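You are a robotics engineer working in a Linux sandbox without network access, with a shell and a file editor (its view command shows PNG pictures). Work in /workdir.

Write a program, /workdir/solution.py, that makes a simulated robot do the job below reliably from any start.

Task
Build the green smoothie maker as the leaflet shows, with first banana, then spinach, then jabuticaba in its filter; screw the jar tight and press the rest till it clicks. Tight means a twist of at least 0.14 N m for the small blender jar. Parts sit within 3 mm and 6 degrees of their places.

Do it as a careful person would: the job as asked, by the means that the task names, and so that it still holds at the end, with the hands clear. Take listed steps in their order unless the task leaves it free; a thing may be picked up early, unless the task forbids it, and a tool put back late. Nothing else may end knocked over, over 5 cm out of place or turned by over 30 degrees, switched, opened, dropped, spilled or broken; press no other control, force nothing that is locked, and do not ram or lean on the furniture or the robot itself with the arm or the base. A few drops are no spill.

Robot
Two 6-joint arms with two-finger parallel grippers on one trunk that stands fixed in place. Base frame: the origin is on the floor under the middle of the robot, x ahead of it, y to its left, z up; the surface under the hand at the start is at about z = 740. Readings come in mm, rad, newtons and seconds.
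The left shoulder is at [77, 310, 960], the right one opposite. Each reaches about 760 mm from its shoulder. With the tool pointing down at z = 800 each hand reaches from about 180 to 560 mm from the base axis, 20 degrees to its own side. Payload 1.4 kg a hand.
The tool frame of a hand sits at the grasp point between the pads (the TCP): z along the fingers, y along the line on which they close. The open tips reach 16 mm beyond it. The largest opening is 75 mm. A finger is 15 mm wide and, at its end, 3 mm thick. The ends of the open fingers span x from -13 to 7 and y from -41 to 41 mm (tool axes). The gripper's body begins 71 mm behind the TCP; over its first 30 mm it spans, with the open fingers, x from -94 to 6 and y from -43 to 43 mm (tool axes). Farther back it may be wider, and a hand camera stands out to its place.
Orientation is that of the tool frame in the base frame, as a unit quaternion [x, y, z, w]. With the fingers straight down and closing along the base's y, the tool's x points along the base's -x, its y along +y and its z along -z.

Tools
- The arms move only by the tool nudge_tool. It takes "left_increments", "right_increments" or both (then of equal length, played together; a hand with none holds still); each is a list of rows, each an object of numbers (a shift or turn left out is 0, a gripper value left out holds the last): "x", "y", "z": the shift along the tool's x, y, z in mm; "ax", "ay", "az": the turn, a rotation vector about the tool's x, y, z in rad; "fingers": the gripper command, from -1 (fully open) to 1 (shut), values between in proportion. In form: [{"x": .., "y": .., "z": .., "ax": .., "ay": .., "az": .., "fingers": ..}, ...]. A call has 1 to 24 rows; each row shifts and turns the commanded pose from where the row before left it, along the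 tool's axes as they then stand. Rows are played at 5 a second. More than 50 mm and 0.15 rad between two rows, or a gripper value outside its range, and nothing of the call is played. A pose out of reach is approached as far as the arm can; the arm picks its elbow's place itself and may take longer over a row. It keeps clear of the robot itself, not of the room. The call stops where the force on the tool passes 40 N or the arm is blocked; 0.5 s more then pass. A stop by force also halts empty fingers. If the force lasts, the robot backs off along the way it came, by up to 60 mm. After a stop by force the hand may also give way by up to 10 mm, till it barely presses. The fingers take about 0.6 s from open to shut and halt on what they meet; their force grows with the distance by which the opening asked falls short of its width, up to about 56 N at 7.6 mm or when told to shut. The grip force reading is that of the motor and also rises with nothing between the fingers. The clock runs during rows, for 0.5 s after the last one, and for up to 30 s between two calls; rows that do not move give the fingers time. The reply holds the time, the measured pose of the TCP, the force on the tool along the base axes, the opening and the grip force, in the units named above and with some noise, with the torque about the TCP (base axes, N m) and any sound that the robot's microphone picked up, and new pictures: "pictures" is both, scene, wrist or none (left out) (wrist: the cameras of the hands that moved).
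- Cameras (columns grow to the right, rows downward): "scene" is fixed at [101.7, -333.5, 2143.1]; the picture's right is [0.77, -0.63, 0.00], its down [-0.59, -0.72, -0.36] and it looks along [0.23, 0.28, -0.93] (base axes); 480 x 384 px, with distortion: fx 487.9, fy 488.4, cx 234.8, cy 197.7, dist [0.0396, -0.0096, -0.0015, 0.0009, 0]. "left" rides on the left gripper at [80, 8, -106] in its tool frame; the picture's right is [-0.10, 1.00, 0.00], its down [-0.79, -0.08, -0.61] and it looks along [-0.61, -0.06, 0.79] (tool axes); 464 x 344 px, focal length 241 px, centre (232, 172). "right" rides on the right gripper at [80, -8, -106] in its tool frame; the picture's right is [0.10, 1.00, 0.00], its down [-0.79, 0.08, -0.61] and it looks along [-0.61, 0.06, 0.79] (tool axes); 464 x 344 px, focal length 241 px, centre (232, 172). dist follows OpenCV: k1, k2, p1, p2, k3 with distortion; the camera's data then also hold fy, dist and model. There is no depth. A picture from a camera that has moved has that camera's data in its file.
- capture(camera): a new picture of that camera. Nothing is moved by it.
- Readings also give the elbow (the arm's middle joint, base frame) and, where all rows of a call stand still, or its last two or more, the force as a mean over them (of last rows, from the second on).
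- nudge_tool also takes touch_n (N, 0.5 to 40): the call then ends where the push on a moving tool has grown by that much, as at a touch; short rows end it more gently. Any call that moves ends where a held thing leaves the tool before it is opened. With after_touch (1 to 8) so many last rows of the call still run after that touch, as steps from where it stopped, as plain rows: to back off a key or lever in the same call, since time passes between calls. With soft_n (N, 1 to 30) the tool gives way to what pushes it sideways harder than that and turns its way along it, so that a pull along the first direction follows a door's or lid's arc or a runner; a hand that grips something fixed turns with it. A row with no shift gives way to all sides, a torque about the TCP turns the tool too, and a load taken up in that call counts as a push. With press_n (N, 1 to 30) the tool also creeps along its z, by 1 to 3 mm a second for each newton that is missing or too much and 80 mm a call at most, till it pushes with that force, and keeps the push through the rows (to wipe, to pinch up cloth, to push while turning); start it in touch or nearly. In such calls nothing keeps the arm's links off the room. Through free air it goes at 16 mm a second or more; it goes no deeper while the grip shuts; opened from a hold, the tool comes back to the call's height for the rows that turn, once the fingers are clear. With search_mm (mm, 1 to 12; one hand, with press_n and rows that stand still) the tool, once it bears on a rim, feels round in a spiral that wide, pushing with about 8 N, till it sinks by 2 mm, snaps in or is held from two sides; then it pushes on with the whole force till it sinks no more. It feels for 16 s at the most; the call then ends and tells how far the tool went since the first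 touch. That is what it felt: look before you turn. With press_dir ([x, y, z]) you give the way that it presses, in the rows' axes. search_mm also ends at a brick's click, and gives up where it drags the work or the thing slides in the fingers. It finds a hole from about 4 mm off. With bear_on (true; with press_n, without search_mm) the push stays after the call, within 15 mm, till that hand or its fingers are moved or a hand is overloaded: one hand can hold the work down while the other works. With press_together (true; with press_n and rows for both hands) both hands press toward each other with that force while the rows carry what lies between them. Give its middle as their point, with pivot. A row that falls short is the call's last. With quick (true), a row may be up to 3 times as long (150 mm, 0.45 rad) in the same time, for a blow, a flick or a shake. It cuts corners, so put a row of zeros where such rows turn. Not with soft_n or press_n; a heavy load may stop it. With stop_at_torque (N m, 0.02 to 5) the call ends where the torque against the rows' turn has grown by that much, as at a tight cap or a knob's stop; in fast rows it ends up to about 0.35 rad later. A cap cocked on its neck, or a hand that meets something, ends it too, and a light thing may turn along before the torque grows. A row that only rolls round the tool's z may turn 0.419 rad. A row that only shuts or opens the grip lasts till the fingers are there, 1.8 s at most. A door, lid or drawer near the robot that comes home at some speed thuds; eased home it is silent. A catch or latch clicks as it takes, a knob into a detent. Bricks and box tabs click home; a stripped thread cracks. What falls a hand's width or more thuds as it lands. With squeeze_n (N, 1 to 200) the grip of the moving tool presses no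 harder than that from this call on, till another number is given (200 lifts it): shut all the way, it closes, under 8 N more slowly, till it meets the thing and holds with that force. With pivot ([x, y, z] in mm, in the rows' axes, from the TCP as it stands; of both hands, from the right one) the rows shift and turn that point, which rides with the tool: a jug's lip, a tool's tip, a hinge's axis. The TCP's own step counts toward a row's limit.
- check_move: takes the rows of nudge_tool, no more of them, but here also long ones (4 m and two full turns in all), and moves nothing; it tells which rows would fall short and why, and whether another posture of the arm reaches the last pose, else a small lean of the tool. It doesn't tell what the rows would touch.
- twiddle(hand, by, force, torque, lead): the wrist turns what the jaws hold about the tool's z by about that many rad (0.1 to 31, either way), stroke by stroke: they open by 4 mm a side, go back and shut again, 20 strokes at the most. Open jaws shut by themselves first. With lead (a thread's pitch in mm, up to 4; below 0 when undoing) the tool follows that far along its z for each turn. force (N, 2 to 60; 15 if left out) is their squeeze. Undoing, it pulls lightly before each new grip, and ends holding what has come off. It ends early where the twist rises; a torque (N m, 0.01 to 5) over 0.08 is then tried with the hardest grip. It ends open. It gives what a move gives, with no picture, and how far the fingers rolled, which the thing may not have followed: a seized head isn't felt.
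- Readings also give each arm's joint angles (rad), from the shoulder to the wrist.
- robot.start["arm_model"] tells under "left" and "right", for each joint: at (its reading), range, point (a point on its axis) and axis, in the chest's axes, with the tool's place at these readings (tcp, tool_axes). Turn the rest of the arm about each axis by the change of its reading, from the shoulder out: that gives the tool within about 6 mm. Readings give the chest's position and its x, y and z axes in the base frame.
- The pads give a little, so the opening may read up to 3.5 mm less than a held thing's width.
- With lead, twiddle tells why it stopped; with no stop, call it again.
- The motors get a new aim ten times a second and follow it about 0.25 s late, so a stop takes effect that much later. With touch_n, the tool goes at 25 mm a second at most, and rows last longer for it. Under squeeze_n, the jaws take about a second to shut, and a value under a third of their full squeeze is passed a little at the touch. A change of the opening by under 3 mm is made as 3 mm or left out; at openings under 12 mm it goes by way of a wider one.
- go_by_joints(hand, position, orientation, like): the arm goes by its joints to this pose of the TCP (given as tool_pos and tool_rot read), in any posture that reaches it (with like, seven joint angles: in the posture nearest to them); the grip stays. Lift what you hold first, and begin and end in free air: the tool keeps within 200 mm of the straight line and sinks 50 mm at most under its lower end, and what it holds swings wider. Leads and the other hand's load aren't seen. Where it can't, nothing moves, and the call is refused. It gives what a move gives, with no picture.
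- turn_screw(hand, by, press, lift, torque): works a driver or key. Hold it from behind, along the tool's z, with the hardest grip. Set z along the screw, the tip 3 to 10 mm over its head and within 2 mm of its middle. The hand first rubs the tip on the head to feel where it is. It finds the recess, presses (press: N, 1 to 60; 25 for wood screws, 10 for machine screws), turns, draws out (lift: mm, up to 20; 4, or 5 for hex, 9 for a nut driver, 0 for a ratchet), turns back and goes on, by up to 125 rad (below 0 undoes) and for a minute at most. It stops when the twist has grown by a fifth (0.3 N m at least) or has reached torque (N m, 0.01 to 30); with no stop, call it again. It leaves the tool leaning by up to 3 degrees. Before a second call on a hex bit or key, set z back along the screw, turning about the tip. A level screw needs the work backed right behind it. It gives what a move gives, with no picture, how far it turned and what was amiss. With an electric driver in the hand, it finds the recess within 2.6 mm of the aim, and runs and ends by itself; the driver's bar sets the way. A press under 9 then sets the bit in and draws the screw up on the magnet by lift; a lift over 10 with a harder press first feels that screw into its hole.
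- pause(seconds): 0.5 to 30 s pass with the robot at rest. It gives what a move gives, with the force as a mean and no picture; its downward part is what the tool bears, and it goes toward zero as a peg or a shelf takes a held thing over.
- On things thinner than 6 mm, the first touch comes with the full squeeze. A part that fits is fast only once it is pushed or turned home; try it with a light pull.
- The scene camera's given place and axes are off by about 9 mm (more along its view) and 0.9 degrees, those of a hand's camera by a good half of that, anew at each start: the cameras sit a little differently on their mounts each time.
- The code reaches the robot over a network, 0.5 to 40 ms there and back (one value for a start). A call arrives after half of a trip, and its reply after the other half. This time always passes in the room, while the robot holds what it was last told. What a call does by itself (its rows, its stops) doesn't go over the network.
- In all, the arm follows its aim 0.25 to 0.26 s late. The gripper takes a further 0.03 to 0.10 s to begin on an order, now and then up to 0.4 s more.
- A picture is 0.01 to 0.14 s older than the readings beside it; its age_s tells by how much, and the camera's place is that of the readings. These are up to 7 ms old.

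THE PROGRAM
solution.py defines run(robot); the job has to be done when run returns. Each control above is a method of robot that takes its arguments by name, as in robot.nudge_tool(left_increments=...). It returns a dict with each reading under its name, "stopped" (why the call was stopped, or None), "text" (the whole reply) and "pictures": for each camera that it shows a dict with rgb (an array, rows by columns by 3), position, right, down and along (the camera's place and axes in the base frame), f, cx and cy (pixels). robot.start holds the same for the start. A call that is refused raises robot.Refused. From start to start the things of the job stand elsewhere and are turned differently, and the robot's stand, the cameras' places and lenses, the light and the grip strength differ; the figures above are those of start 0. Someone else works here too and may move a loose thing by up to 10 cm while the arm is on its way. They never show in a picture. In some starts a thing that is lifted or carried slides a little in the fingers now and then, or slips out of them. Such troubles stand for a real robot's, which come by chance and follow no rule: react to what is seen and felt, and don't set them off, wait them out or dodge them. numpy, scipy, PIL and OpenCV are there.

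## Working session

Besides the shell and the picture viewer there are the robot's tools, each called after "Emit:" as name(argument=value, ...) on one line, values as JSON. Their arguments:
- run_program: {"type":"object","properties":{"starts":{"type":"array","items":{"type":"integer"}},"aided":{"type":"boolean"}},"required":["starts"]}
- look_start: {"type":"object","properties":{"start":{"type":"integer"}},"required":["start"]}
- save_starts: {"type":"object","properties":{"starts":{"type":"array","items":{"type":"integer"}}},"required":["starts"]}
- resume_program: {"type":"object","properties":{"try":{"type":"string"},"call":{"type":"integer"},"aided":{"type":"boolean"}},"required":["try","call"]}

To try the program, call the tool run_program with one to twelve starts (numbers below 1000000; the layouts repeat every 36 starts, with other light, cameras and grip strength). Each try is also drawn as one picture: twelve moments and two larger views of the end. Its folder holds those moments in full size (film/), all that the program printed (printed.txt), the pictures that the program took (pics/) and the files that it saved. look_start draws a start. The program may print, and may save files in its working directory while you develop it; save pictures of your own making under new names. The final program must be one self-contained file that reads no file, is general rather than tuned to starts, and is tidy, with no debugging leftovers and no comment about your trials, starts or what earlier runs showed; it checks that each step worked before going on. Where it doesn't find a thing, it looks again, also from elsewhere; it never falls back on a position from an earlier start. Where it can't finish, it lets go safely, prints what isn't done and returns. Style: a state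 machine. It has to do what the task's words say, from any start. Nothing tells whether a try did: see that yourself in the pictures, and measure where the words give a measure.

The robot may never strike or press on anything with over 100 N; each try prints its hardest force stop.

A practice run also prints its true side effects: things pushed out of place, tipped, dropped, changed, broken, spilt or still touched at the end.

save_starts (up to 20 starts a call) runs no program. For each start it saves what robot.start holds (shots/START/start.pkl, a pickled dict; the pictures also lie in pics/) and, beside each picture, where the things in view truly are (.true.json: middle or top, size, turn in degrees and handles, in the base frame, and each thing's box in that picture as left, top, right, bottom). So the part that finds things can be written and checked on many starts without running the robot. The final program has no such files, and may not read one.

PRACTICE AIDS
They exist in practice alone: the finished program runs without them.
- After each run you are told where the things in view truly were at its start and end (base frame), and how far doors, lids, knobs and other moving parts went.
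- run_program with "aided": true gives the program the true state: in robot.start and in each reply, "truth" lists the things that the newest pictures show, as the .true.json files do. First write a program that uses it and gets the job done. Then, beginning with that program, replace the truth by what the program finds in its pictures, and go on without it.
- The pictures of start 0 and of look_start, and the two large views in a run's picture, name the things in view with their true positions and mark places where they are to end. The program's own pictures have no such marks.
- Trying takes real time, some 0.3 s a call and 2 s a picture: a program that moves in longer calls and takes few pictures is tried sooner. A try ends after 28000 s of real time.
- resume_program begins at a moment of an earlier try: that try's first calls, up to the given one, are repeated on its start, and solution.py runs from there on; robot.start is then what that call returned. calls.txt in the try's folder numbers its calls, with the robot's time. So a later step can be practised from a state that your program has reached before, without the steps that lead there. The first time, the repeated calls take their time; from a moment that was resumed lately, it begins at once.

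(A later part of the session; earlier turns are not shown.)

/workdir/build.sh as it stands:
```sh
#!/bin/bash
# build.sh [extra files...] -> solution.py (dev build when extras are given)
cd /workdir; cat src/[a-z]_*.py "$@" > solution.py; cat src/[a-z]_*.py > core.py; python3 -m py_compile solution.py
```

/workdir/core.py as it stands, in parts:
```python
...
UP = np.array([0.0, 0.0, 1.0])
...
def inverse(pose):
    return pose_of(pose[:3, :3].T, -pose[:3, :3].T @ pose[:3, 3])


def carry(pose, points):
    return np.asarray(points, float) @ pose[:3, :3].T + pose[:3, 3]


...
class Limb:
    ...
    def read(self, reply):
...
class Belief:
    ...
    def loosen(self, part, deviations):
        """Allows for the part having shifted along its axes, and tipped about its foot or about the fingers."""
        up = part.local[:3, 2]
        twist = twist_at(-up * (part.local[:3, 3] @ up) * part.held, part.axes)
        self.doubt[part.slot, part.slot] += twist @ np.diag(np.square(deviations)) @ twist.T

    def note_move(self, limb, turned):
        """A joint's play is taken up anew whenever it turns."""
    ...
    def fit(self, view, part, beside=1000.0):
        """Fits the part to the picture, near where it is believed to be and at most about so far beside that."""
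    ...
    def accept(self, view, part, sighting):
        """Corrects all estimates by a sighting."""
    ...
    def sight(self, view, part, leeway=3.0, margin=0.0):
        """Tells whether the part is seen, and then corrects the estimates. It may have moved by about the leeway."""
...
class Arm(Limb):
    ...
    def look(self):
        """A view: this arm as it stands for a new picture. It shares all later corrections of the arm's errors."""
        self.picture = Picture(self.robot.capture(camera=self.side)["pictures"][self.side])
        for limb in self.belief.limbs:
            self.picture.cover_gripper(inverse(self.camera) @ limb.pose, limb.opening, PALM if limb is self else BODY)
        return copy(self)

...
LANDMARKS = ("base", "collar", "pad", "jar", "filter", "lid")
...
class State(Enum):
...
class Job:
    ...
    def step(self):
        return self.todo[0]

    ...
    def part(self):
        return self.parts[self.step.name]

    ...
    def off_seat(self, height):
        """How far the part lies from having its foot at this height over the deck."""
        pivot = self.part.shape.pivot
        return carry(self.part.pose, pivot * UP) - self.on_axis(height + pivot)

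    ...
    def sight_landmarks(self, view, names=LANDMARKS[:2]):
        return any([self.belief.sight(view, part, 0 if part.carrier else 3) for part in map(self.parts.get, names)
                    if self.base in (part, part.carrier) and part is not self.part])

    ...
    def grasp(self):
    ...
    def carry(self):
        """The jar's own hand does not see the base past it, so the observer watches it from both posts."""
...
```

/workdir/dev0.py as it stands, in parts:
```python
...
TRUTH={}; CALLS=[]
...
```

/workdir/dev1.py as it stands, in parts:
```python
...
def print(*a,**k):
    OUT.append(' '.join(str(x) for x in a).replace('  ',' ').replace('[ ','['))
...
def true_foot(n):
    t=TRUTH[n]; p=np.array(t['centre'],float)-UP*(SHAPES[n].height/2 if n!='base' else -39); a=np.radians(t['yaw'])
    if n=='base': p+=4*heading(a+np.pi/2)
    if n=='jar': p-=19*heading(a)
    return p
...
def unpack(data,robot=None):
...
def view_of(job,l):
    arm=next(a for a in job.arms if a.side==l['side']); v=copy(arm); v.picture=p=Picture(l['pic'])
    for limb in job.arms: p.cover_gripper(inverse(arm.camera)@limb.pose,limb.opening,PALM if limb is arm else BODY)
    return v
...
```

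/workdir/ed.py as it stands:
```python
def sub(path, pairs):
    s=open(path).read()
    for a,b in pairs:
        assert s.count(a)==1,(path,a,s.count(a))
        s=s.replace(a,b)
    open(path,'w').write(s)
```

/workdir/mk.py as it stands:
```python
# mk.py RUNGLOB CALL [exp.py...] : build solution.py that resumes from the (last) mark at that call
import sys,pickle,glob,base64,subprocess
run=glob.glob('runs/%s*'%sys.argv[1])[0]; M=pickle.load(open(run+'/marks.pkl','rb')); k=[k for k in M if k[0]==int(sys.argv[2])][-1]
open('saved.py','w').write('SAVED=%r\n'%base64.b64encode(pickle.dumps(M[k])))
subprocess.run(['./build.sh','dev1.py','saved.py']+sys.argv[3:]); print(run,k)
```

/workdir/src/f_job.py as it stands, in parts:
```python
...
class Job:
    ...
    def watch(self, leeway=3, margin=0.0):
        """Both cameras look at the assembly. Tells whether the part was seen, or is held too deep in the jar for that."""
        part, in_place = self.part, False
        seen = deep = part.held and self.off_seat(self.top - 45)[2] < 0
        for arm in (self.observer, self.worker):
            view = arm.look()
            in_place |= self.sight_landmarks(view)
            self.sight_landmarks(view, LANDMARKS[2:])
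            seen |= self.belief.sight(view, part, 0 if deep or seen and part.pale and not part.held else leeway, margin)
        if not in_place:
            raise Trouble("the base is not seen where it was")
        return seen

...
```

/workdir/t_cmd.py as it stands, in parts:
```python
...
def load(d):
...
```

```bash
cd /workdir && for d in runs/0[3-5]*; do if [ -f $d/log.txt ]; then n=$(grep -c "left the tool" $d/log.txt); st=$(grep -c "^== " $d/log.txt); last=$(grep "^== " $d/log.txt | tail -1); if [ $n -gt 0 ]; then echo "$d SLIP $(grep -B60 -m1 'left the tool' $d/log.txt | grep '^== ' | tail -1) | $last"; elif [ $st -gt 30 ]; then echo "$d - $st $last"; fi; fi; done; tail -5 runs/056_start394/printed.txt | cut -c1-400
```

```text
runs/040_start0 - 39 == FINISH impeller #198 t293 try7
runs/040_start1 - 95 == FINISH #1013 t1624 try0
runs/040_start2 - 90 == FINISH #842 t1419 try0
runs/040_start3 - 80 == FINISH spinach #565 t890 try7
runs/040_start4 - 39 == FINISH impeller #181 t279 try7
runs/040_start5 - 96 == FINISH #847 t1321 try0
runs/040_start6 - 37 == FINISH impeller #197 t292 try7
runs/040_start7 - 58 == FINISH gasket #326 t445 try7
runs/043_start10 - 115 == FINISH lid #1013 t1637 try9
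runs/043_start11 - 90 == FINISH #800 t1247 try0
runs/043_start12 - 104 == FINISH #886 t1373 try0
runs/043_start13 - 90 == FINISH #724 t1136 try0
runs/043_start14 - 99 == FINISH #901 t1400 try0
runs/043_start15 - 90 == FINISH #785 t1227 try0
runs/051_start16 - 105 == FINISH #896 t1386 try0
runs/051_start17 - 90 == FINISH #936 t1473 try0
runs/051_start18 SLIP == TIGHTEN jar #523 t844 try1 | == FINISH #1034 t1669 try0
runs/051_start19 - 90 == FINISH #776 t1229 try0
runs/051_start20 - 101 == FINISH #901 t1401 try0
runs/051_start21 - 121 == FINISH #973 t1472 try0
runs/051_start22 - 100 == FINISH #859 t1373 try0
runs/051_start23 - 90 == FINISH #937 t1447 try0
runs/052_start18 SLIP == TIGHTEN jar #444 t701 try0 | == LOCATE filter #706 t1220 try0
runs/056_start384 - 90 == FINISH #730 t1135 try0
runs/056_start385 - 90 == FINISH #770 t1199 try0
runs/056_start386 - 122 == FINISH #2060 t3010 try0
runs/056_start387 SLIP == GRASP pad #71 t134 try0 | == FINISH collar #202 t322 try11
runs/056_start388 - 96 == FINISH #1075 t1601 try0
runs/056_start389 - 103 == FINISH #1349 t2043 try0
runs/056_start390 - 91 == FINISH #868 t1376 try0
runs/056_start391 SLIP == GRASP pad #84 t149 try0 | == FINISH #1207 t2008 try0
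runs/056_start392 - 92 == FINISH #973 t1508 try0
runs/056_start393 - 94 == FINISH #927 t1419 try0
runs/056_start394 SLIP == CARRY jar #360 t522 try0 | == FINISH jar #701 t1149 try11
runs/056_start395 - 91 == FINISH #753 t1210 try0
runs/057_start387 SLIP == GRASP pad #71 t134 try0 | == LOCATE collar #147 t235 try0
runs/058_start394 SLIP  | 
```

```bash
cd /workdir && grep -n "GRASP jar" -A32 runs/056_start394/log.txt | cut -c1-220 | head -60; cat show3.py; cat t_slide.py | head -30
```

```text
246:== GRASP jar #348 t506 try0
247-  grip swing -0.10 pitch 48 aside 47 place swing 0.10
248-  jar est [551.2 -249.2 748.3] tilt 0.3 | err [-2.8 -2.1 0.3] true tilt 0 yaw -96
249- look111 #351 r: jar 0.56(2)
250- look112 #353 r: jar 0.51
251- look113 #355 r: jar 0.63
252-  settle [0.3 -0.4 -0.3] -> [0.3 -0.4 -0.3] 0
253-  #356 t517 r {'squeeze_n': 200} f [0.2 0.8 0.9] w 4.7 gf 49.8 | 
254- look114 #360 r: jar 0.60(2)
255-  in hand [111.6 -36. 102.6] axis [-42.8 -4.7 -37.9]
256-  jar est [560.5 -245.2 791.5] tilt 1.7 | err [-2.2 -2.1 1.5] true tilt 2 yaw -95
257-== CARRY jar #360 t522 try0
258- look115 #361 l: base 0.71 coll 0.77
259-  #362 t524 r f [-0.9 -0.5 -1.6] w 0.0 gf 38.3 | stopped in row 4 (right hand): the held thing left the tool; the commanded pose is now the measured one
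260-carry: the right arm fell short: stopped in row 4 (right hand): the held thing left the tool; the commanded pose is now the measured one
261-== RECOVER jar #362 t524 try1
262-!! TRUTH moved jar [652. -179.3 718. ] -> [660.6 -176.1 704. ] tilt 86 yaw -145.0
263-== LOCATE jar #363 t525 try1
264- look116 #364 l: base 0.70 coll 0.80
265- look117 #365 l:
266- look118 #366 r: base 0.72 coll 0.80
267-  bearing base near 0 -> 50 true -146.0
268- look119 #369 r: -jar 0.18 cap 0.70
269-locate: the jar is not where it was
270-== SEEK jar #369 t529 try2
271- look120 #372 r: cap 0.71
272- look121 #375 r: base 0.71(3)
273- look122 #378 r: filt 0.69 cap 0.66
274- look123 #381 r: cap 0.73
275-  search jar 4 False
276- look124 #384 l: lid 0.75
277- look125 #387 l: base 0.68 lid 0.76
278- look126 #390 l: base 0.69 lid 0.75
# show3.py RUN i,j,k names [crop] : looks with the belief (before and after sighting) drawn on them
import sys,pickle,glob,cv2,numpy as np
exec(open('core.py').read()+open('dev1.py').read())
run=glob.glob('runs/%s*'%sys.argv[1])[0]; L=pickle.load(open(run+'/looks.pkl','rb')); ims=[]
crop=[int(v) for v in sys.argv[4].split(',')] if len(sys.argv)>4 else (0,0,464,344)
for i in map(int,sys.argv[2].split(',')):
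    l=L[i]; job=unpack(l['job']); v=view_of(job,l); sc=640/(crop[2]-crop[0])
    im=cv2.rotate((255*(l['pic']['rgb'][:,:,::-1]/255.)**.65).astype(np.uint8),cv2.ROTATE_180)[crop[1]:crop[3],crop[0]:crop[2]]
    im=cv2.resize(im,None,fx=sc,fy=sc,interpolation=cv2.INTER_CUBIC)
    for n in [n for n in sys.argv[3].split(',') if n]:
        part=job.parts[n]
        for col in ((0,0,255),(0,255,0)):
            pts=visible_edges(part.shape,inverse(v.camera)@part.pose,job.belief.neighbours(v,part))[0]; u=v.picture.project(pts); u=u[v.picture.shows(u)]
            for q in (np.array([463,343])-u-crop[:2]+.5)*sc-.5: cv2.circle(im,tuple(q.round().astype(int)),1,col,-1) if col[1] else cv2.circle(im,tuple(q.round().astype(int)),0,col,-1)
            if col[2]: job.belief.sight(v,part,0)
    cv2.putText(im,'%d %s'%(i,l['side']),(5,20),0,.7,(0,255,255),2); ims.append(im)
n=min(len(ims),2)
while len(ims)%n: ims.append(ims[0]*0)
cv2.imwrite('v.png',np.vstack([np.hstack(ims[i:i+n]) for i in range(0,len(ims),n)]))
# in-hand height of the held part, from the worker's own pictures
import sys,pickle,glob,numpy as np
exec(open('core.py').read()+open('dev1.py').read())
P=__builtins__.print
for g in sys.argv[1:]:
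  for run in sorted(glob.glob('runs/%s*'%g)):
    L=pickle.load(open(run+'/looks.pkl','rb')); out=[]; first=None
    for l in L:
        J=unpack(l['job'])
        if not (J.todo and J.part.held): first=None; continue
        if l['side']!=J.worker.side or (first is not None and len(out[-1][1])>=5): continue
        p=J.part; B=J.belief; v=view_of(J,l)
        if first is None: first=p.local.copy(); out.append((p.name,[]))
        B.put(p,first.copy(),np.r_[2,.7,3,np.radians([1.5,4,1])],J.worker); s=B.fit(v,p)
        if s.share<.25: continue
        loc=J.worker.mount@displaced(inverse(v.camera)@p.pose,s.change); out[-1][1].append(-carry(inverse(loc),TIP)[2])
    P(run[-3:],' '.join('%s %s'%(n[:4],','.join('%.0f'%(x-v[0]) for x in v[1:])) for n,v in out if v and np.ptp(v)>1.5),flush=True)
```

```bash
cd /workdir && cat > x_slip3.py <<'E'
import dataclasses
def experiment(job):
    job.todo[0]=dataclasses.replace(job.todo[0],squeeze=SQ)
    arm=job.worker
    try:
        job.grasp(); job.state=State.CARRY
        for k in range(3): arm.look(); print(TRUTH['jar']['centre'],TRUTH['jar']['tilt'],TRUTH['jar']['yaw'])
        job.carry()
    except Trouble as t: print(t, 'z',job.part.foot-748*UP, 'yaw',np.degrees(job.yaw))
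    for k in range(3): arm.look(); print(TRUTH['jar']['centre'],TRUTH['jar']['tilt'],TRUTH['jar']['yaw']); job.robot.pause(seconds=.5)
E
echo "SQ=20" > x_p.py; python3 mk.py 056_start394 348 x_p.py x_slip3.py
```

```text
runs/056_start394 (348, 'GRASP jar')
```

Emit:
resume_program(try="056_start394", call=348, aided=true)

```text
start 394: the program ran to its end; ended at 531 s after 26 calls; force stops 0; side effects: none; picture: runs/059_start394/film.png
truly, at the start (base frame, mm): green motor base middle [533.0, 48.0, 793.0], turned -56.0 degrees; jar pad middle [446.0, 394.0, 758.0], turned -92.0 degrees; impeller plate middle [337.0, 374.0, 759.0], turned -92.0 degrees; gasket middle [441.0, 260.0, 757.0], turned -92.0 degrees; filter tube middle [460.0, -383.0, 817.0], turned -96.0 degrees; banana chunk middle [353.0, -201.0, 768.0], turned -96.0 degrees; frozen spinach ball middle [344.0, -286.0, 764.0], turned -96.0 degrees; frozen jabuticaba middle [336.0, -370.0, 763.0], turned -96.0 degrees; drive clutch middle [325.0, 239.0, 756.0], turned -92.0 degrees; jar collar middle [554.0, 390.0, 769.0], turned -92.0 degrees; small blender jar middle [552.0, -266.0, 823.0], turned -96.0 degrees; black jar lid middle [548.0, 255.0, 761.0], turned -92.0 degrees; filler cap middle [554.0, -393.0, 762.0], turned -96.0 degrees; beige fruit board middle [449.0, -296.0, 746.0], turned -96.0 degrees; grey draining board middle [443.0, 325.0, 747.0], turned -92.0 degrees
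truly, at the end (base frame, mm): green motor base middle [533.0, 48.0, 793.0], turned -56.0 degrees; impeller plate middle [537.0, 51.0, 865.0], turned -135.0 degrees; gasket middle [537.0, 51.0, 860.0], turned -112.0 degrees; filter tube middle [460.0, -383.0, 817.0], turned -96.0 degrees; banana chunk middle [353.0, -201.0, 768.0], turned -96.0 degrees; frozen spinach ball middle [344.0, -286.0, 764.0], turned -96.0 degrees; frozen jabuticaba middle [336.0, -370.0, 763.0], turned -96.0 degrees; jar collar middle [537.0, 50.0, 859.0], turned -128.0 degrees; small blender jar middle [626.0, -229.0, 782.0], turned -162.0 degrees; black jar lid middle [548.0, 255.0, 761.0], turned -92.0 degrees; filler cap middle [554.0, -393.0, 762.0], turned -96.0 degrees; beige fruit board middle [449.0, -296.0, 746.0], turned -96.0 degrees; grey draining board middle [443.0, 325.0, 747.0], turned -92.0 degrees; blender leaflet middle [799.0, 255.0, 873.0], turned -103.0 degrees
```

```bash
cd /workdir && cut -c1-200 runs/059_start394/log.txt | head -40
```

```text
== GRASP jar #348 t506 try0
  grip swing -0.10 pitch 48 aside 47 place swing 0.10
  jar est [551.2 -249.2 748.3] tilt 0.3 | err [-2.8 -2.1 0.3] true tilt 0 yaw -96 (old)
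 look0 #351 r: jar 0.60(2)
 look1 #353 r: jar 0.51
 look2 #355 r: jar 0.60
  settle [1.1 0.2 0.8] -> [-0.1 0.6 -0.2] 1
  #357 t518 r {'squeeze_n': 20} f [-0.4 0.3 -0.3] w 4.9 gf 21.5 | 
 look3 #361 r: jar 0.62(2)
  in hand [110.1 -35. 104.2] axis [-42.2 -5.1 -38.4]
  jar est [558.9 -246.  789.3] tilt 1.3 | err [-1.1 -1.8 1.3] true tilt 2 yaw -99
 look4 #362 r:
[557.0, -263.0, 863.0] 2 -99.0
 look5 #363 r:
[557.0, -263.0, 863.0] 2 -99.0
 look6 #364 r:
[557.0, -263.0, 863.0] 2 -99.0
== CARRY jar #364 t523 try0
 look7 #367 l: base 0.63(2) coll 0.85
  #368 t528 r f [-1.2 -0.5 -2.5] w 0.0 gf 1.8 | stopped in row 4 (right hand): the held thing left the tool; the commanded pose is now the measured one
the right arm fell short: stopped in row 4 (right hand): the held thing left the tool; the commanded pose is now the measured one z [577.7 -241.7 123.2] yaw 5.759816203109069
 look8 #369 r:
[666.0, -216.0, 796.0] 85 -158.0
  #370 t529 r {'seconds': 0.5} f [0.6 -0.3 -0.1] w 0.0 gf 2.5 | 
 look9 #371 r:
[626.0, -229.0, 782.0] 90 -162.0
  #372 t530 r {'seconds': 0.5} f [-0.5 -0.3 -0.3] w 0.0 gf 2.0 | 
 look10 #373 r:
[626.0, -229.0, 782.0] 90 -162.0
  #374 t531 r {'seconds': 0.5} f [0.4 -0.3 0.3] w 0.0 gf 2.4 | 
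END t531 calls 374 looks 11 real 37 cpu 3
 final base [536.3 50.2 832. ] tilt 0 yaw -56.0 @ 374
 final pad [0.7 0.8 0. ] tilt 0 yaw -133.0 @ 374
 final impeller [0.7 0.8 22. ] tilt 0 yaw -135.0 @ 374
 final gasket [0.7 0.8 26. ] tilt 0 yaw -112.0 @ 374
 final filter [-76.3 -433.2 -84.5] tilt 0 yaw -96.0 @ 374
 final banana [-183.3 -251.2 -84. ] tilt 0 yaw -96.0 @ 374
 final spinach [-192.3 -336.2 -82.5] tilt 0 yaw -96.0 @ 374
 final jabuticaba [-200.3 -420.2 -82.4] tilt 0 yaw -96.0 @ 374
 final clutch [0.7 -0.2 0.5] tilt 0 yaw -107.0 @ 366
```

```bash
cd /workdir && for r in 056_start387 056_start391 057_start387; do grep -B9 -A8 -m1 "left the tool" runs/$r/log.txt | cut -c1-190; echo; done
```

```text
 look26 #71 l: pad 0.66 gask 0.57 coll 0.77 lid 0.69
== GRASP pad #71 t134 try0
  grip swing 0.00 pitch 34 aside -34 place swing 0.00
  pad est [445.5 344.7 755.4] tilt 0.1 | err [2.5 2.7 0.4] true tilt 0 yaw -88
 look27 #74 l: pad 0.65
 look28 #76 l: pad 0.58
 look29 #78 l: pad 0.59
  settle [-1. -2.1 1.4] -> [0.4 -0.  0.7] 2
  #81 t148 l {'squeeze_n': 14} f [0. -0.1 0.1] w 30.1 gf 12.2 | 
  #82 t150 l f [0. 0.3 0.8] w 12.8 gf 0.0 | stopped in row 8 (left hand): the held thing left the tool; the commanded pose is now the measured one
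grasp: the left arm fell short: stopped in row 8 (left hand): the held thing left the tool; the commanded pose is now the measured one
== RECOVER pad #82 t150 try1
== CARRY pad #83 t152 try1
 look30 #84 r: base 0.82
carry: the pad has left the fingers
== RECOVER pad #87 t159 try2
== RELEASE pad #87 t159 try2
== CHECK pad #88 t160 try2

 look32 #84 l: pad 0.65 gask 0.62 coll 0.88 lid 0.73
== GRASP pad #84 t149 try0
  grip swing 0.00 pitch 34 aside -34 place swing 0.00
  pad est [460.6 354.7 755.5] tilt 0.0 | err [-8.4 0.7 0.5] true tilt 0 yaw -94
 look33 #87 l: pad 0.65
 look34 #89 l: pad 0.62
 look35 #91 l: pad 0.58
  settle [-2.2 -0.6 1.2] -> [0.6 -0.1 -0.5] 2
  #94 t163 l {'squeeze_n': 14} f [0.1 -0.5 1.9] w 30.0 gf 10.2 | 
  #95 t165 l f [2.4 -0.2 -1.7] w 19.9 gf 0.0 | stopped in row 9 (left hand): the held thing left the tool; the commanded pose is now the measured one
grasp: the left arm fell short: stopped in row 9 (left hand): the held thing left the tool; the commanded pose is now the measured one
== RECOVER pad #95 t165 try1
== CARRY pad #96 t167 try1
 look36 #97 r: base 0.76
carry: the pad has left the fingers
== RECOVER pad #100 t174 try2
== RELEASE pad #100 t174 try2
== CHECK pad #101 t176 try2

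== GRASP pad #71 t134 try0
  grip swing 0.00 pitch 34 aside -34 place swing 0.00
  pad est [445.5 344.7 755.4] tilt 0.1 | err [2.5 2.7 0.4] true tilt 0 yaw -88 (old)
 look0 #74 l: pad 0.66
 look1 #76 l: pad 0.61
 look2 #78 l: pad 0.61
  settle [-3.5 -1.7 -1.1] -> [0.9 -0.1 0.5] 2
  #81 t147 l {'squeeze_n': 26} f [0.2 -0.9 0.5] w 30.1 gf 22.8 | 
  #82 t149 l f [-3.4 -0.1 -1.2] w 20.7 gf 0.0 | stopped in row 7 (left hand): the held thing left the tool; the commanded pose is now the measured one
grasp: the left arm fell short: stopped in row 7 (left hand): the held thing left the tool; the commanded pose is now the measured one
== RECOVER pad #82 t149 try1
== SEEK pad #88 t160 try1
 look3 #91 l: gask 0.58(2) base 0.61 coll 0.83 lid 0.67 impe 0.35
  search pad 1 True err [2.8 2.7 -0.3] 
== LOCATE pad #91 t164 try1
 look4 #94 r: base 0.82
 look5 #97 l: pad 0.67 gask 0.56 coll 0.79 lid 0.67
```

```bash
cd /workdir && grep -A12 "== GRASP pad" runs/057_start387/log.txt | grep -E "pad est|GRASP" | cut -c1-150; python3 - <<'E'
import pickle,numpy as np
for r in ('056_start387','056_start391','057_start387'):
    L=pickle.load(open('runs/%s/looks.pkl'%r,'rb')); last=None
    for l in L:
        t=l['truth'].get('pad')
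        if t and t['centre']!=last and l['call']<200: print(r,l['call'],t['centre'],t['tilt'],t['yaw']); last=t['centre']
E
python3 show3.py 059 6,8 ""
```

```text
== GRASP pad #71 t134 try0
  pad est [445.5 344.7 755.4] tilt 0.1 | err [2.5 2.7 0.4] true tilt 0 yaw -88 (old)
== GRASP pad #97 t171 try1
  pad est [440.7 341.6 754.9] tilt 0.1 | err [2.7 2.6 -0.1] true tilt 0 yaw -87
  pad est [439.4 340. 788.1] tilt 0.3 | err [1.4 2. 1.1] true tilt 1 yaw -89
056_start387 3 [443.0, 342.0, 758.0] 0 -88.0
056_start387 84 [437.0, 341.0, 758.0] 0 -86.0
056_start391 3 [469.0, 354.0, 758.0] 0 -94.0
056_start391 97 [470.0, 354.0, 758.0] 0 -96.0
056_start391 155 [469.0, 354.0, 758.0] 0 -96.0
057_start387 74 [443.0, 342.0, 758.0] 0 -88.0
057_start387 91 [438.0, 339.0, 758.0] 0 -87.0
057_start387 109 [438.0, 338.0, 790.0] 1 -89.0
057_start387 114 [573.0, 29.0, 874.0] 1 -135.0
057_start387 117 [575.0, 28.0, 860.0] 1 -135.0
057_start387 129 [573.0, 26.0, 851.0] 1 -135.0
057_start387 142 [573.0, 28.0, 853.0] 1 -135.0
057_start387 146 [573.0, 28.0, 835.0] 0 -134.0
```

View /workdir/v.png

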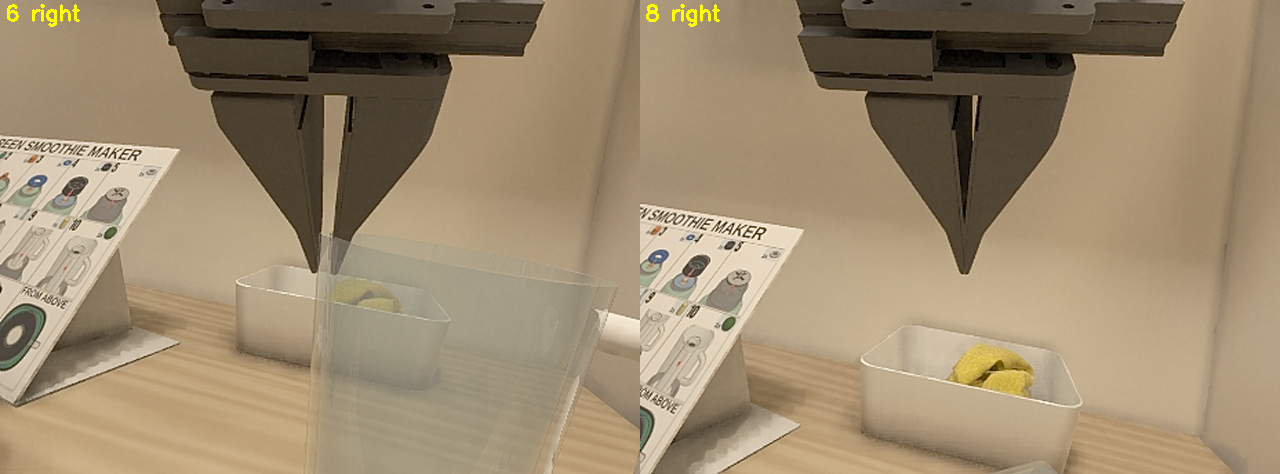

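```bash
cd /workdir && grep -n "^== .* jar" runs/056_start389/log.txt | head -4; grep -n "^== .* jar" runs/056_start386/log.txt | head -4;  echo "STOP_AT='SCREW jar'" > stop2.py; python3 mk.py 056_start389 311 stop2.py
```

```text
230:== LOCATE jar #303 t469 try0
237:== GRASP jar #311 t478 try0
248:== CARRY jar #323 t496 try0
258:== INSERT jar #335 t510 try0
234:== LOCATE jar #312 t468 try0
241:== GRASP jar #320 t477 try0
252:== CARRY jar #333 t495 try0
262:== INSERT jar #345 t511 try0
runs/056_start389 (311, 'GRASP jar')
```

Emit:
resume_program(try="056_start389", call=311, aided=true)

```text
start 389: the program ran to its end; ended at 641 s after 117 calls; force stops 0; side effects: none; picture: runs/060_start389/film.png
truly, at the start (base frame, mm): green motor base middle [555.0, -4.0, 793.0], turned -100.0 degrees; jar pad middle [443.0, 390.0, 758.0], turned -86.0 degrees; impeller plate middle [337.0, 358.0, 759.0], turned -86.0 degrees; gasket middle [452.0, 255.0, 757.0], turned -86.0 degrees; filter tube middle [471.0, -397.0, 817.0], turned -85.0 degrees; banana chunk middle [332.0, -238.0, 768.0], turned -85.0 degrees; frozen spinach ball middle [339.0, -323.0, 764.0], turned -85.0 degrees; frozen jabuticaba middle [347.0, -408.0, 763.0], turned -85.0 degrees; drive clutch middle [338.0, 223.0, 756.0], turned -86.0 degrees; jar collar middle [551.0, 397.0, 769.0], turned -86.0 degrees; small blender jar middle [540.0, -265.0, 823.0], turned -85.0 degrees; black jar lid middle [559.0, 262.0, 761.0], turned -86.0 degrees; filler cap middle [566.0, -389.0, 762.0], turned -85.0 degrees; grey draining board middle [447.0, 320.0, 747.0], turned -86.0 degrees; beige fruit board middle [444.0, -314.0, 746.0], turned -85.0 degrees
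truly, at the end (base frame, mm): green motor base middle [555.0, -4.0, 793.0], turned -100.0 degrees; impeller plate middle [559.0, -6.0, 865.0], turned -129.0 degrees; gasket middle [560.0, -5.0, 860.0], turned -107.0 degrees; filter tube middle [471.0, -397.0, 817.0], turned -85.0 degrees; banana chunk middle [332.0, -238.0, 768.0], turned -85.0 degrees; frozen spinach ball middle [339.0, -323.0, 764.0], turned -85.0 degrees; frozen jabuticaba middle [347.0, -408.0, 763.0], turned -85.0 degrees; jar collar middle [559.0, -5.0, 859.0], turned -126.0 degrees; small blender jar middle [558.0, -24.0, 942.0], turned -92.0 degrees; black jar lid middle [559.0, 263.0, 761.0], turned -86.0 degrees; filler cap middle [566.0, -389.0, 762.0], turned -85.0 degrees; grey draining board middle [447.0, 321.0, 747.0], turned -86.0 degrees; blender leaflet middle [821.0, 233.0, 873.0], turned -76.0 degrees
```

```bash
cd /workdir && cut -c1-170 runs/060_start389/log.txt | head -100
```

```text
== GRASP jar #311 t479 try0
  grip swing 0.32 pitch 54 aside 47 place swing -0.32
  jar est [535.7 -246.2 748.6] tilt 0.4 | err [-2.6 -0.1 0.6] true tilt 0 yaw -85 (old)
 look0 #314 r: jar 0.69(2)
 look1 #316 r: jar 0.36
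 look2 #318 r: jar 0.51
  settle [-1.4 0.6 -0.1] -> [0.4 -0.8 0.7] 1
  #320 t492 r {'squeeze_n': 200} f [-0.5 0.8 -0.2] w 4.7 gf 60.0 | 
 look3 #324 r: jar 0.55
  in hand [123.3 -33.5 91.9] axis [-46.3 -5.4 -33.3]
  jar est [542.3 -244.1 791.9] tilt 1.8 | err [-1.4 0.9 -0.1] true tilt 2 yaw -86
== CARRY jar #324 t497 try0
 look4 #327 l: base 0.67 coll 0.86
 look5 #331 l: base 0.66 coll 0.81 jar 0.41(3)
 look6 #332 r: jar 0.50/0.67
  jar est [2.5 2.7 80.8] tilt 1.7 | err [1.4 0.3 1.8] true tilt 1 yaw -99
 look7 #333 l:
  bearing jar near -99 -> -105 true -99.0
 look8 #336 l: base 0.64 coll 0.80 jar 0.35
 look9 #337 r: jar 0.65/0.72
  jar est [-1.2 3.7 74.5] tilt 0.7 | err [-0.3 -0.9 1.5] true tilt 0 yaw -93
 look10 #339 l: base 0.63 coll 0.83 jar 0.45
 look11 #340 r: jar 0.63/0.71
  jar est [1.2 -0.6 63.7] tilt 0.8 | err [-0.2 -1.2 1.7] true tilt 0 yaw -94
== INSERT jar #340 t515 try0
 look12 #343 l: base 0.62 coll 0.77
 look13 #344 l: base 0.63 coll 0.79 jar 0.27/0.36
 look14 #345 r: jar 0.64/0.72
  jar est [1.  0.7 64.2] tilt 0.9 | err [-0.4 0.1 2.2] true tilt 1 yaw -94
  settle [1.8 0.3 10.2] -> [0. -1.2 0.8] 10
 look15 #356 l: base 0.55/0.61 coll 0.72 jar 0.33/0.42(2)
 look16 #357 r: jar 0.52/0.71(8)
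  jar est [6.4 0.8 55.4] tilt 0.8 | err [6.3 2.1 2.4] true tilt 1 yaw -93
  settle [6.4 -2.5 1.4] -> [2.8 -1.1 2.5] 14
 look17 #372 l: base 0.64 coll 0.79 jar 0.22/0.41(13)
 look18 #373 r: jar 0.50/0.68(14)
  jar est [2.4 -3.8 53.8] tilt 3.1 | err [7. -1.4 1.8] true tilt 3 yaw -94
  settle [0.1 -0.7 5.2] -> [0.6 2.7 -0.9] 11
 look19 #386 l: base 0.61 coll 0.76 jar 0.32/0.38(3)
 look20 #387 r: jar 0.69
  jar est [-2.5 1.5 53.8] tilt 0.2 | err [5.1 -2.1 1.8] true tilt 0 yaw -94
  settle [-1.2 2.6 -0.2] -> [0.4 -0.5 -2.5] 7
 look21 #396 l: base 0.59 coll 0.79 jar 0.25/0.31(2)
 look22 #397 r: jar 0.56/0.68(5)
  jar est [3.6 4.7 49.4] tilt 2.1 | err [6.2 1. 1.4] true tilt 3 yaw -94
 look23 #399 l: base 0.61 coll 0.78 jar 0.31(5)
 look24 #400 r: jar 0.54
  jar est [-0.3 2.7 48.4] tilt 1.5 | err [3.3 -0.9 0.4] true tilt 3 yaw -94
 look25 #405 l: base 0.61 coll 0.80
 look26 #406 l: base 0.63 coll 0.83 jar 0.32(3)
 look27 #407 r: jar 0.54/0.59
  jar est [-4.3 1.7 53.1] tilt 0.3 | err [0.6 1. 2.1] true tilt 1 yaw -93
  settle [-2.8 3.6 -0.9] -> [-0.  0.3 1.3] 8
 look28 #416 l: base 0.66 coll 0.80 jar 0.39
 look29 #417 r: jar 0.64
  jar est [-0.7 0.3 54.9] tilt 0.9 | err [1.2 1.6 2.9] true tilt 1 yaw -93
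  #418 t629 r f [1.8 2.4 -0.5] w 4.7 gf 59.9 | heard: pop
 look30 #419 l: base 0.65 coll 0.79 jar 0.37
 look31 #420 r: jar 0.56
  jar est [0.1 0.8 38.7] tilt 0.9 | err [0.4 1.1 3.7] true tilt 0 yaw -92
== RELEASE jar #420 t629 try0
== CHECK jar #426 t640 try0
 look32 #427 l: base 0.59 coll 0.80 jar 0.49
 look33 #428 r: jar 0.40
  jar est [0.3 -0.8 36.2] tilt 0.6 | err [0.6 -0.5 1.2] true tilt 0 yaw -92
== SCREW jar #428 t640 try0
Not done: jar, filter, banana, spinach, jabuticaba, lid, cap.
END t640 calls 428 looks 34 real 241 cpu 13
 final base [558.9 -4.7 832. ] tilt 0 yaw -100.0 @ 428
 final pad [1.1 0.7 0. ] tilt 0 yaw -137.0 @ 428
 final impeller [0.1 -1.3 22. ] tilt 0 yaw -129.0 @ 428
 final gasket [1.1 -0.3 26. ] tilt 0 yaw -107.0 @ 428
 final filter [-87.9 -392.3 -84.5] tilt 0 yaw -85.0 @ 428
 final banana [-226.9 -233.3 -84. ] tilt 0 yaw -85.0 @ 428
 final spinach [-219.9 -318.3 -82.5] tilt 0 yaw -85.0 @ 428
 final jabuticaba [-211.9 -403.3 -82.4] tilt 0 yaw -85.0 @ 428
 final clutch [0.1 -0.3 0.5] tilt 0 yaw -103.0 @ 428
 final collar [0.1 -0.3 6. ] tilt 0 yaw -126.0 @ 428
 final jar [-0.3 -0.3 35. ] tilt 0 yaw -92.0 @ 428
 final lid [0.1 267.7 -84.5] tilt 0 yaw -86.0 @ 428
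 final cap [ 7.1 -384.3 -84. ] tilt 0 yaw -85.0 @ 428
```

```bash
cd /workdir && cat replay.py; cat errs.sh; sed -n 1,180p src/c_vision.py | grep -n "def \|^class" 
```

```text
# replay.py RUN [variant code] : re-runs the estimator over the logged looks
import sys,pickle,glob,cv2,re,numpy as np
src=open('core.py').read()
for a in sys.argv[2:]:
    if '=>' in a:
        x,y=a.split('=>'); assert x in src,x; src=src.replace(x,y)
exec(src+open('dev1.py').read())
import builtins; print=builtins.print
SKIP=[a[1:] for a in sys.argv[2:] if a.startswith('-')]
for run in sorted(glob.glob('runs/%s*'%sys.argv[1])):
    L=pickle.load(open(run+'/looks.pkl','rb')); lines={}
    for l in open(run+'/log.txt'):
        m=re.match(r' look(\d+) #\d+ .:(.*)',l)
        if m: lines[int(m[1])]=re.findall(r'[a-z]{3,4}',m[2])
    i0=next(i for i,l in enumerate(L) if unpack(l['job']).state is State.LOCATE)
    job=unpack(L[i0]['job']); B=job.belief; B.loosen(job.base,spread(0,tilt=float(next((a[1:] for a in sys.argv if a[0]=='+'),0)))); out={}; prev=unpack(L[i0]['job'])
    for i in range(i0,len(L)):
        l=L[i]; J=unpack(l['job']); TRUTH.update(l['truth'])
        if not J.todo: break
        for a,b in zip(job.arms,J.arms):
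            before=a.angles
            for k in ('reading','motors','angles','opening'): setattr(a,k,getattr(b,k))
            B.note_move(a,a.angles-before)
        for n,p in job.parts.items():
            q=J.parts[n]; c=q.carrier
            if not q.found: continue
            c=None if c is None else job.base if c is J.base else job.arms[J.arms.index(c)]
            if c is job.base and (p.carrier is not c or np.linalg.norm(q.local[:3,3]-prev.parts[n].local[:3,3])>.01 and np.abs(q.local[:2,3]).max()<1e-9):
                B.put(p,q.local.copy(),np.sqrt(np.diag(J.belief.doubt)[q.slot]),c)
            elif c is not p.carrier: B.put(p,q.local.copy(),np.r_[1,2,1,np.radians([2,3,2])] if c else spread(10,2,.3),c)
            elif c is None and (not p.found or np.linalg.norm(q.foot-prev.parts[n].foot)>15): B.put(p,q.local.copy(),spread(8,2,.3))
        prev=J
        arm=next(a for a in job.arms if a.side==l['side']); pic=Picture(l['pic'])
        for limb in job.arms: pic.cover_gripper(inverse(arm.camera)@limb.pose,limb.opening,PALM if limb is arm else BODY)
        v=arm.view(pic)
        for s in lines.get(i,[]):
            p=next(p for n,p in job.parts.items() if n[:4]==s)
            if p.carrier is job.base and p.name in SKIP: continue
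            B.sight(v,p,0 if p.carrier is job.base else 3)
        n=J.todo[0].name
        if J.state is State.INSERT and l['side']==J.worker.side and n not in out:
            p=job.parts[n]; out[n]=carry(inverse(job.base.pose)@p.pose,p.shape.height/2*UP)@turn(bearing(job.base.pose[:3,0])*UP).T-(true_foot(n)+p.shape.height/2*UP-true_foot('base'))
    print(run[-6:],' '.join('%s%s'%(n[:4],str(e.round(1)).replace('  ',' ').replace('[ ','[')) for n,e in out.items() if n not in('clutch','pad','impeller')),flush=True)
#!/bin/bash
# errs.sh RUN : estimate errors at the last watches of INSERT
for p in ${2:-clutch pad collar impeller gasket jar filter banana spinach jabuticaba lid cap}; do echo -n "$p: "; for d in runs/$1_*; do awk -v p=$p '/^== /{on=($2=="INSERT" && $3==p)} on && $1==p && $2=="est"{match($0,/err \[[^]]*\]/); if(!n++) printf "%s ", substr($0,RSTART+4,RLENGTH-4)}' $d/log.txt; done; echo; done
24:def sample(image, spots):
29:def blurred(image, width):
33:def gradient(image):
37:def peak_offsets(steps, strength, score):
45:class Picture:
48:    def __init__(self, data):
59:    def project(self, points):
62:    def normals(self, points, across):
67:    def slopes(self, points, normals, about=0):
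72:    def shows(self, spots):
79:    def cover_gripper(self, pose, opening, body):
92:    def hue(self, colour):
95:    def tinted(self, points, colour):
103:    def darkening(self, earlier, points):
108:    def field(self, colour):
120:    def match(self, spots, normals, outward, colour):
131:    def nearest_edges(self, spots, normals, outward, colour, reach):
136:        def step_in(image, span):
156:def fit_mount(pictures, mount, opening):
```

```bash
cd /workdir && cat > t_jar.py <<'E'
# t_jar.py VARIANT RUNS... : replays the estimator over the jar's carry/insert looks
import sys,pickle,glob,re,numpy as np
exec(open('core.py').read()+open('dev1.py').read())
P=__builtins__.print; V=sys.argv[1]; allerr=[]
def sight_jar(job,v,worker):
    B,p=job.belief,job.part
    if V=='cur': return B.sight(v,p,3)
    if V=='w0': return B.sight(v,p,0 if worker else 3)
    if V=='none': return B.sight(v,p,0)
    if V=='skip': return worker or B.sight(v,p,3)
    if V.startswith('hinge'):
        s,doubt=B.fit(v,p),B.doubt.copy()
        B.loosen(p,np.r_[1,.3,1,np.radians([.7,3,1.5])]); f=B.fit(v,p)
        if f.share>max(s.share+.1,p.clear_share): s=f
        else: B.doubt=doubt
        if s.share>p.least_share: B.accept(v,p,s)
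for g in sys.argv[2:]:
  for run in sorted(glob.glob('runs/%s*'%g)):
    L=[]
    for l in pickle.load(open(run+'/looks.pkl','rb')):
        J=unpack(l['job'])
        if J.todo and J.step.name=='jar' and J.part.held and J.state in (State.CARRY,State.INSERT): L.append((l,J))
        elif L: break
    if len(L)<5: continue
    job=unpack(L[0][0]['job']); B=job.belief; out=[]
    for l,J in L[:30]:
        TRUTH.update(l['truth'])
        for a,b in zip(job.arms,J.arms):
            before=a.angles
            for k in ('reading','motors','angles','opening'): setattr(a,k,getattr(b,k))
            B.note_move(a,a.angles-before)
        v=view_of(job,l); w=l['side']==job.worker.side
        job.sight_landmarks(v)
        if job.off_seat(0)[:2]@job.off_seat(0)[:2]>900: continue
        job.sight_landmarks(v,LANDMARKS[2:]); sight_jar(job,v,w)
        if w and J.state is State.INSERT:
            p=job.part; c=carry(p.pose,75*UP); c=carry(inverse(job.base.pose),c)-75*UP
            out.append(np.linalg.norm((c-(true_foot('jar')-true_foot('base')))[:2]))
    allerr+=out; P(run[-3:],' '.join('%.0f'%e for e in out),end=' | ',flush=True)
P('\n',V,'rms %.2f'%np.sqrt(np.mean(np.square(allerr))),'n>3:',sum(e>3 for e in allerr),len(allerr))
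E
./build.sh; (timeout 560 python3 t_jar.py cur 056 060 > o1.txt 2>&1 &) ; timeout 560 python3 t_jar.py w0 056 060; sleep 5; cat o1.txt
```

```text
384 1 1 1 | 385 3 1 1 1 0 1 1 0 | 386 2 2 2 1 1 1 2 2 3 2 1 1 | 388 2 1 1 2 2 3 3 4 3 4 3 2 | 389 3 4 4 4 5 5 4 5 5 5 5 5 | 390 2 2 1 3 1 2 | 391 1 1 1 0 1 1 0 2 1 1 0 1 | 392 6 6 5 5 6 5 4 5 5 4 5 5 | 393 2 2 3 2 3 3 3 2 4 3 3 4 | 395 2 1 1 1 1 | 389 7 6 7 7 7 6 1 1 1 | 
 w0 rms 3.27 n>3: 40 103
384 1 1 1 | 385 3 1 1 1 0 1 1 0 | 386 5 6 9 9 7 7 9 9 10 2 2 8 | 388 2 1 1 2 2 3 3 4 3 4 3 2 | 389 5 5 6 5 6 6 6 6 6 6 7 7 | 390 2 1 2 1 2 2 | 391 1 1 1 0 1 1 0 7 4 4 4 3 | 392 6 6 5 5 6 5 4 5 5 4 5 5 | 393 2 2 3 2 3 3 3 2 4 3 3 4 | 
```

```bash
cd /workdir && sleep 30; cat o1.txt; python3 show3.py 060 11,13,14,16 jar
```

```text
384 1 1 1 | 385 3 1 1 1 0 1 1 0 | 386 5 6 9 9 7 7 9 9 10 2 2 8 | 388 2 1 1 2 2 3 3 4 3 4 3 2 | 389 5 5 6 5 6 6 6 6 6 6 7 7 | 390 2 1 2 1 2 2 | 391 1 1 1 0 1 1 0 7 4 4 4 3 | 392 6 6 5 5 6 5 4 5 5 4 5 5 | 393 2 2 3 2 3 3 3 2 4 3 3 4 | 395 7 5 4 5 3 | 389 6 6 1 1 1 8 2 2 2 | 
 cur rms 4.44 n>3: 56 103
```

View /workdir/v.png

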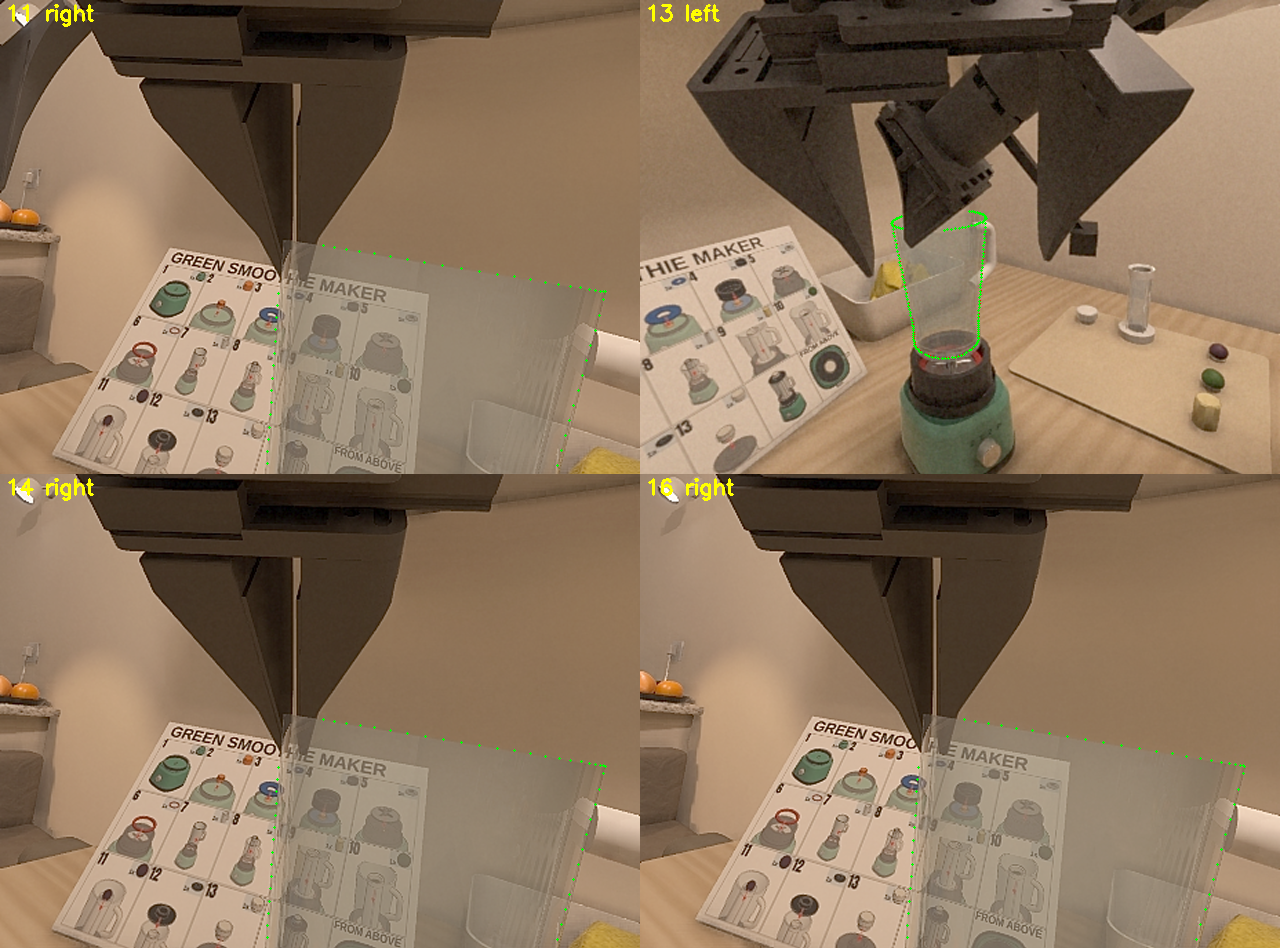

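```bash
cd /workdir && (timeout 280 python3 t_jar.py skip 056 060 > o1.txt 2>&1; timeout 280 python3 t_jar.py hinge 056 060 >> o1.txt 2>&1) & cd /workdir; timeout 280 python3 t_jar.py none 056 060; wait; cat o1.txt
```

```text
384 1 1 1 | 385 3 1 1 1 0 1 1 0 | 386 2 2 2 1 1 1 2 2 3 2 1 1 | 388 2 1 1 2 2 3 3 4 3 4 3 2 | 389 3 4 4 4 5 5 4 5 5 5 5 5 | 390 2 2 1 3 1 2 | 391 1 1 1 0 1 1 0 2 1 1 0 1 | 392 6 6 5 5 6 5 4 5 5 4 5 5 | 393 2 2 3 2 3 3 3 2 4 3 3 4 | 395 2 1 1 1 1 | 389 1 1 2 3 2 1 2 1 1 | 
 none rms 2.90 n>3: 34 103
384 1 1 1 | 385 2 1 1 1 0 1 1 0 | 386 2 2 2 1 1 1 2 2 3 2 1 1 | 388 1 1 1 2 1 2 2 3 2 3 2 1 | 389 3 4 4 3 5 5 4 4 5 5 5 5 | 390 2 2 0 2 1 1 | 391 1 1 0 0 1 2 1 0 1 2 1 1 | 392 6 6 5 5 6 5 4 4 4 4 4 4 | 393 3 3 4 3 3 3 3 3 4 3 3 4 | 395 2 1 1 2 0 | 389 1 1 2 3 2 1 2 1 1 | 
 skip rms 2.75 n>3: 31 103
384 1 1 1 | 385 3 1 1 1 0 1 1 0 | 386 4 4 4 4 3 3 4 4 5 4 2 3 | 388 2 1 1 2 2 3 3 4 3 4 3 2 | 389 4 5 5 5 6 6 5 5 6 6 6 6 | 390 2 2 1 3 1 1 | 391 1 3 2 2 3 4 2 1 3 3 3 2 | 392 6 6 5 5 6 5 4 5 5 4 5 5 | 393 2 2 3 2 3 3 3 2 4 3 3 4 | 395 2 1 1 1 1 | 389 1 1 2 3 2 0 1 1 1 | 
 hinge rms 3.36 n>3: 47 103
```

```bash
cd /workdir && for d in runs/051* runs/056* runs/060*; do awk '/^== /{on=(($2=="INSERT"||$2=="CARRY") && $3=="jar")} on && /look/ && / l:/ && /jar/{n++; if(/-jar/) m++} END{printf "%d/%d ", m, n}' $d/log.txt; done; echo; for d in runs/051* runs/056* runs/060*; do awk '/^== /{on=(($2=="INSERT"||$2=="CARRY") && $3=="jar")} on && /look/ && / l:/ && /jar/{match($0,/jar [0-9.]+/); s+=substr($0,RSTART+4,4); n++} END{if(n) printf "%.2f ", s/n}' $d/log.txt; done
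```

```text
1/14 0/6 0/7 0/5 0/10 0/15 0/8 0/16 0/5 0/10 4/193 0/0 7/63 0/85 0/8 0/19 0/19 0/15 0/0 0/7 0/12 
0.32 0.34 0.38 0.36 0.36 0.34 0.35 0.36 0.38 0.32 0.31 0.28 0.35 0.35 0.38 0.39 0.42 0.31 0.33 
```

```bash
cd /workdir && python3 - <<'E'
from ed import sub
sub('src/f_job.py',[("""            seen |= self.belief.sight(view, part, 0 if deep or seen and part.pale and not part.held else leeway, margin)
""","""            too_near = part.name == "jar" and part.carrier is arm
            if not (too_near and seen):
                steady = too_near or deep or seen and part.pale and not part.held
                seen |= self.belief.sight(view, part, 0 if steady else leeway, margin)
""")])
E
./build.sh dev1.py && timeout 300 python3 mock.py 8 9 | tail -6; ./build.sh dev1.py; mkdir -p old/v61 && cp src/*.py old/v61/; tail -3 solution.py | cut -c1-100
```

```text
8 [536.  26.] 26 24 26 28 26 48/0.06 46 48 24 24 44 52 | t793 calls 626 looks 231 arms 144 CARRY pad {}
9 [575.  -8.] 36 36 38 40 38 50/-0.03 48 52 24 24 52 52 | t811 calls 631 looks 231 arms 143 CARRY pad {}
            for n,t in TRUTH.items(): print('  final',n,true_foot(n)-true_foot('base')*(n!='base'),'
        if not globals().get('DRY'):
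            pickle.dump(GOES,open('goes.pkl','wb')); pickle.dump(LOOKS,open('looks.pkl','wb')); pick
```

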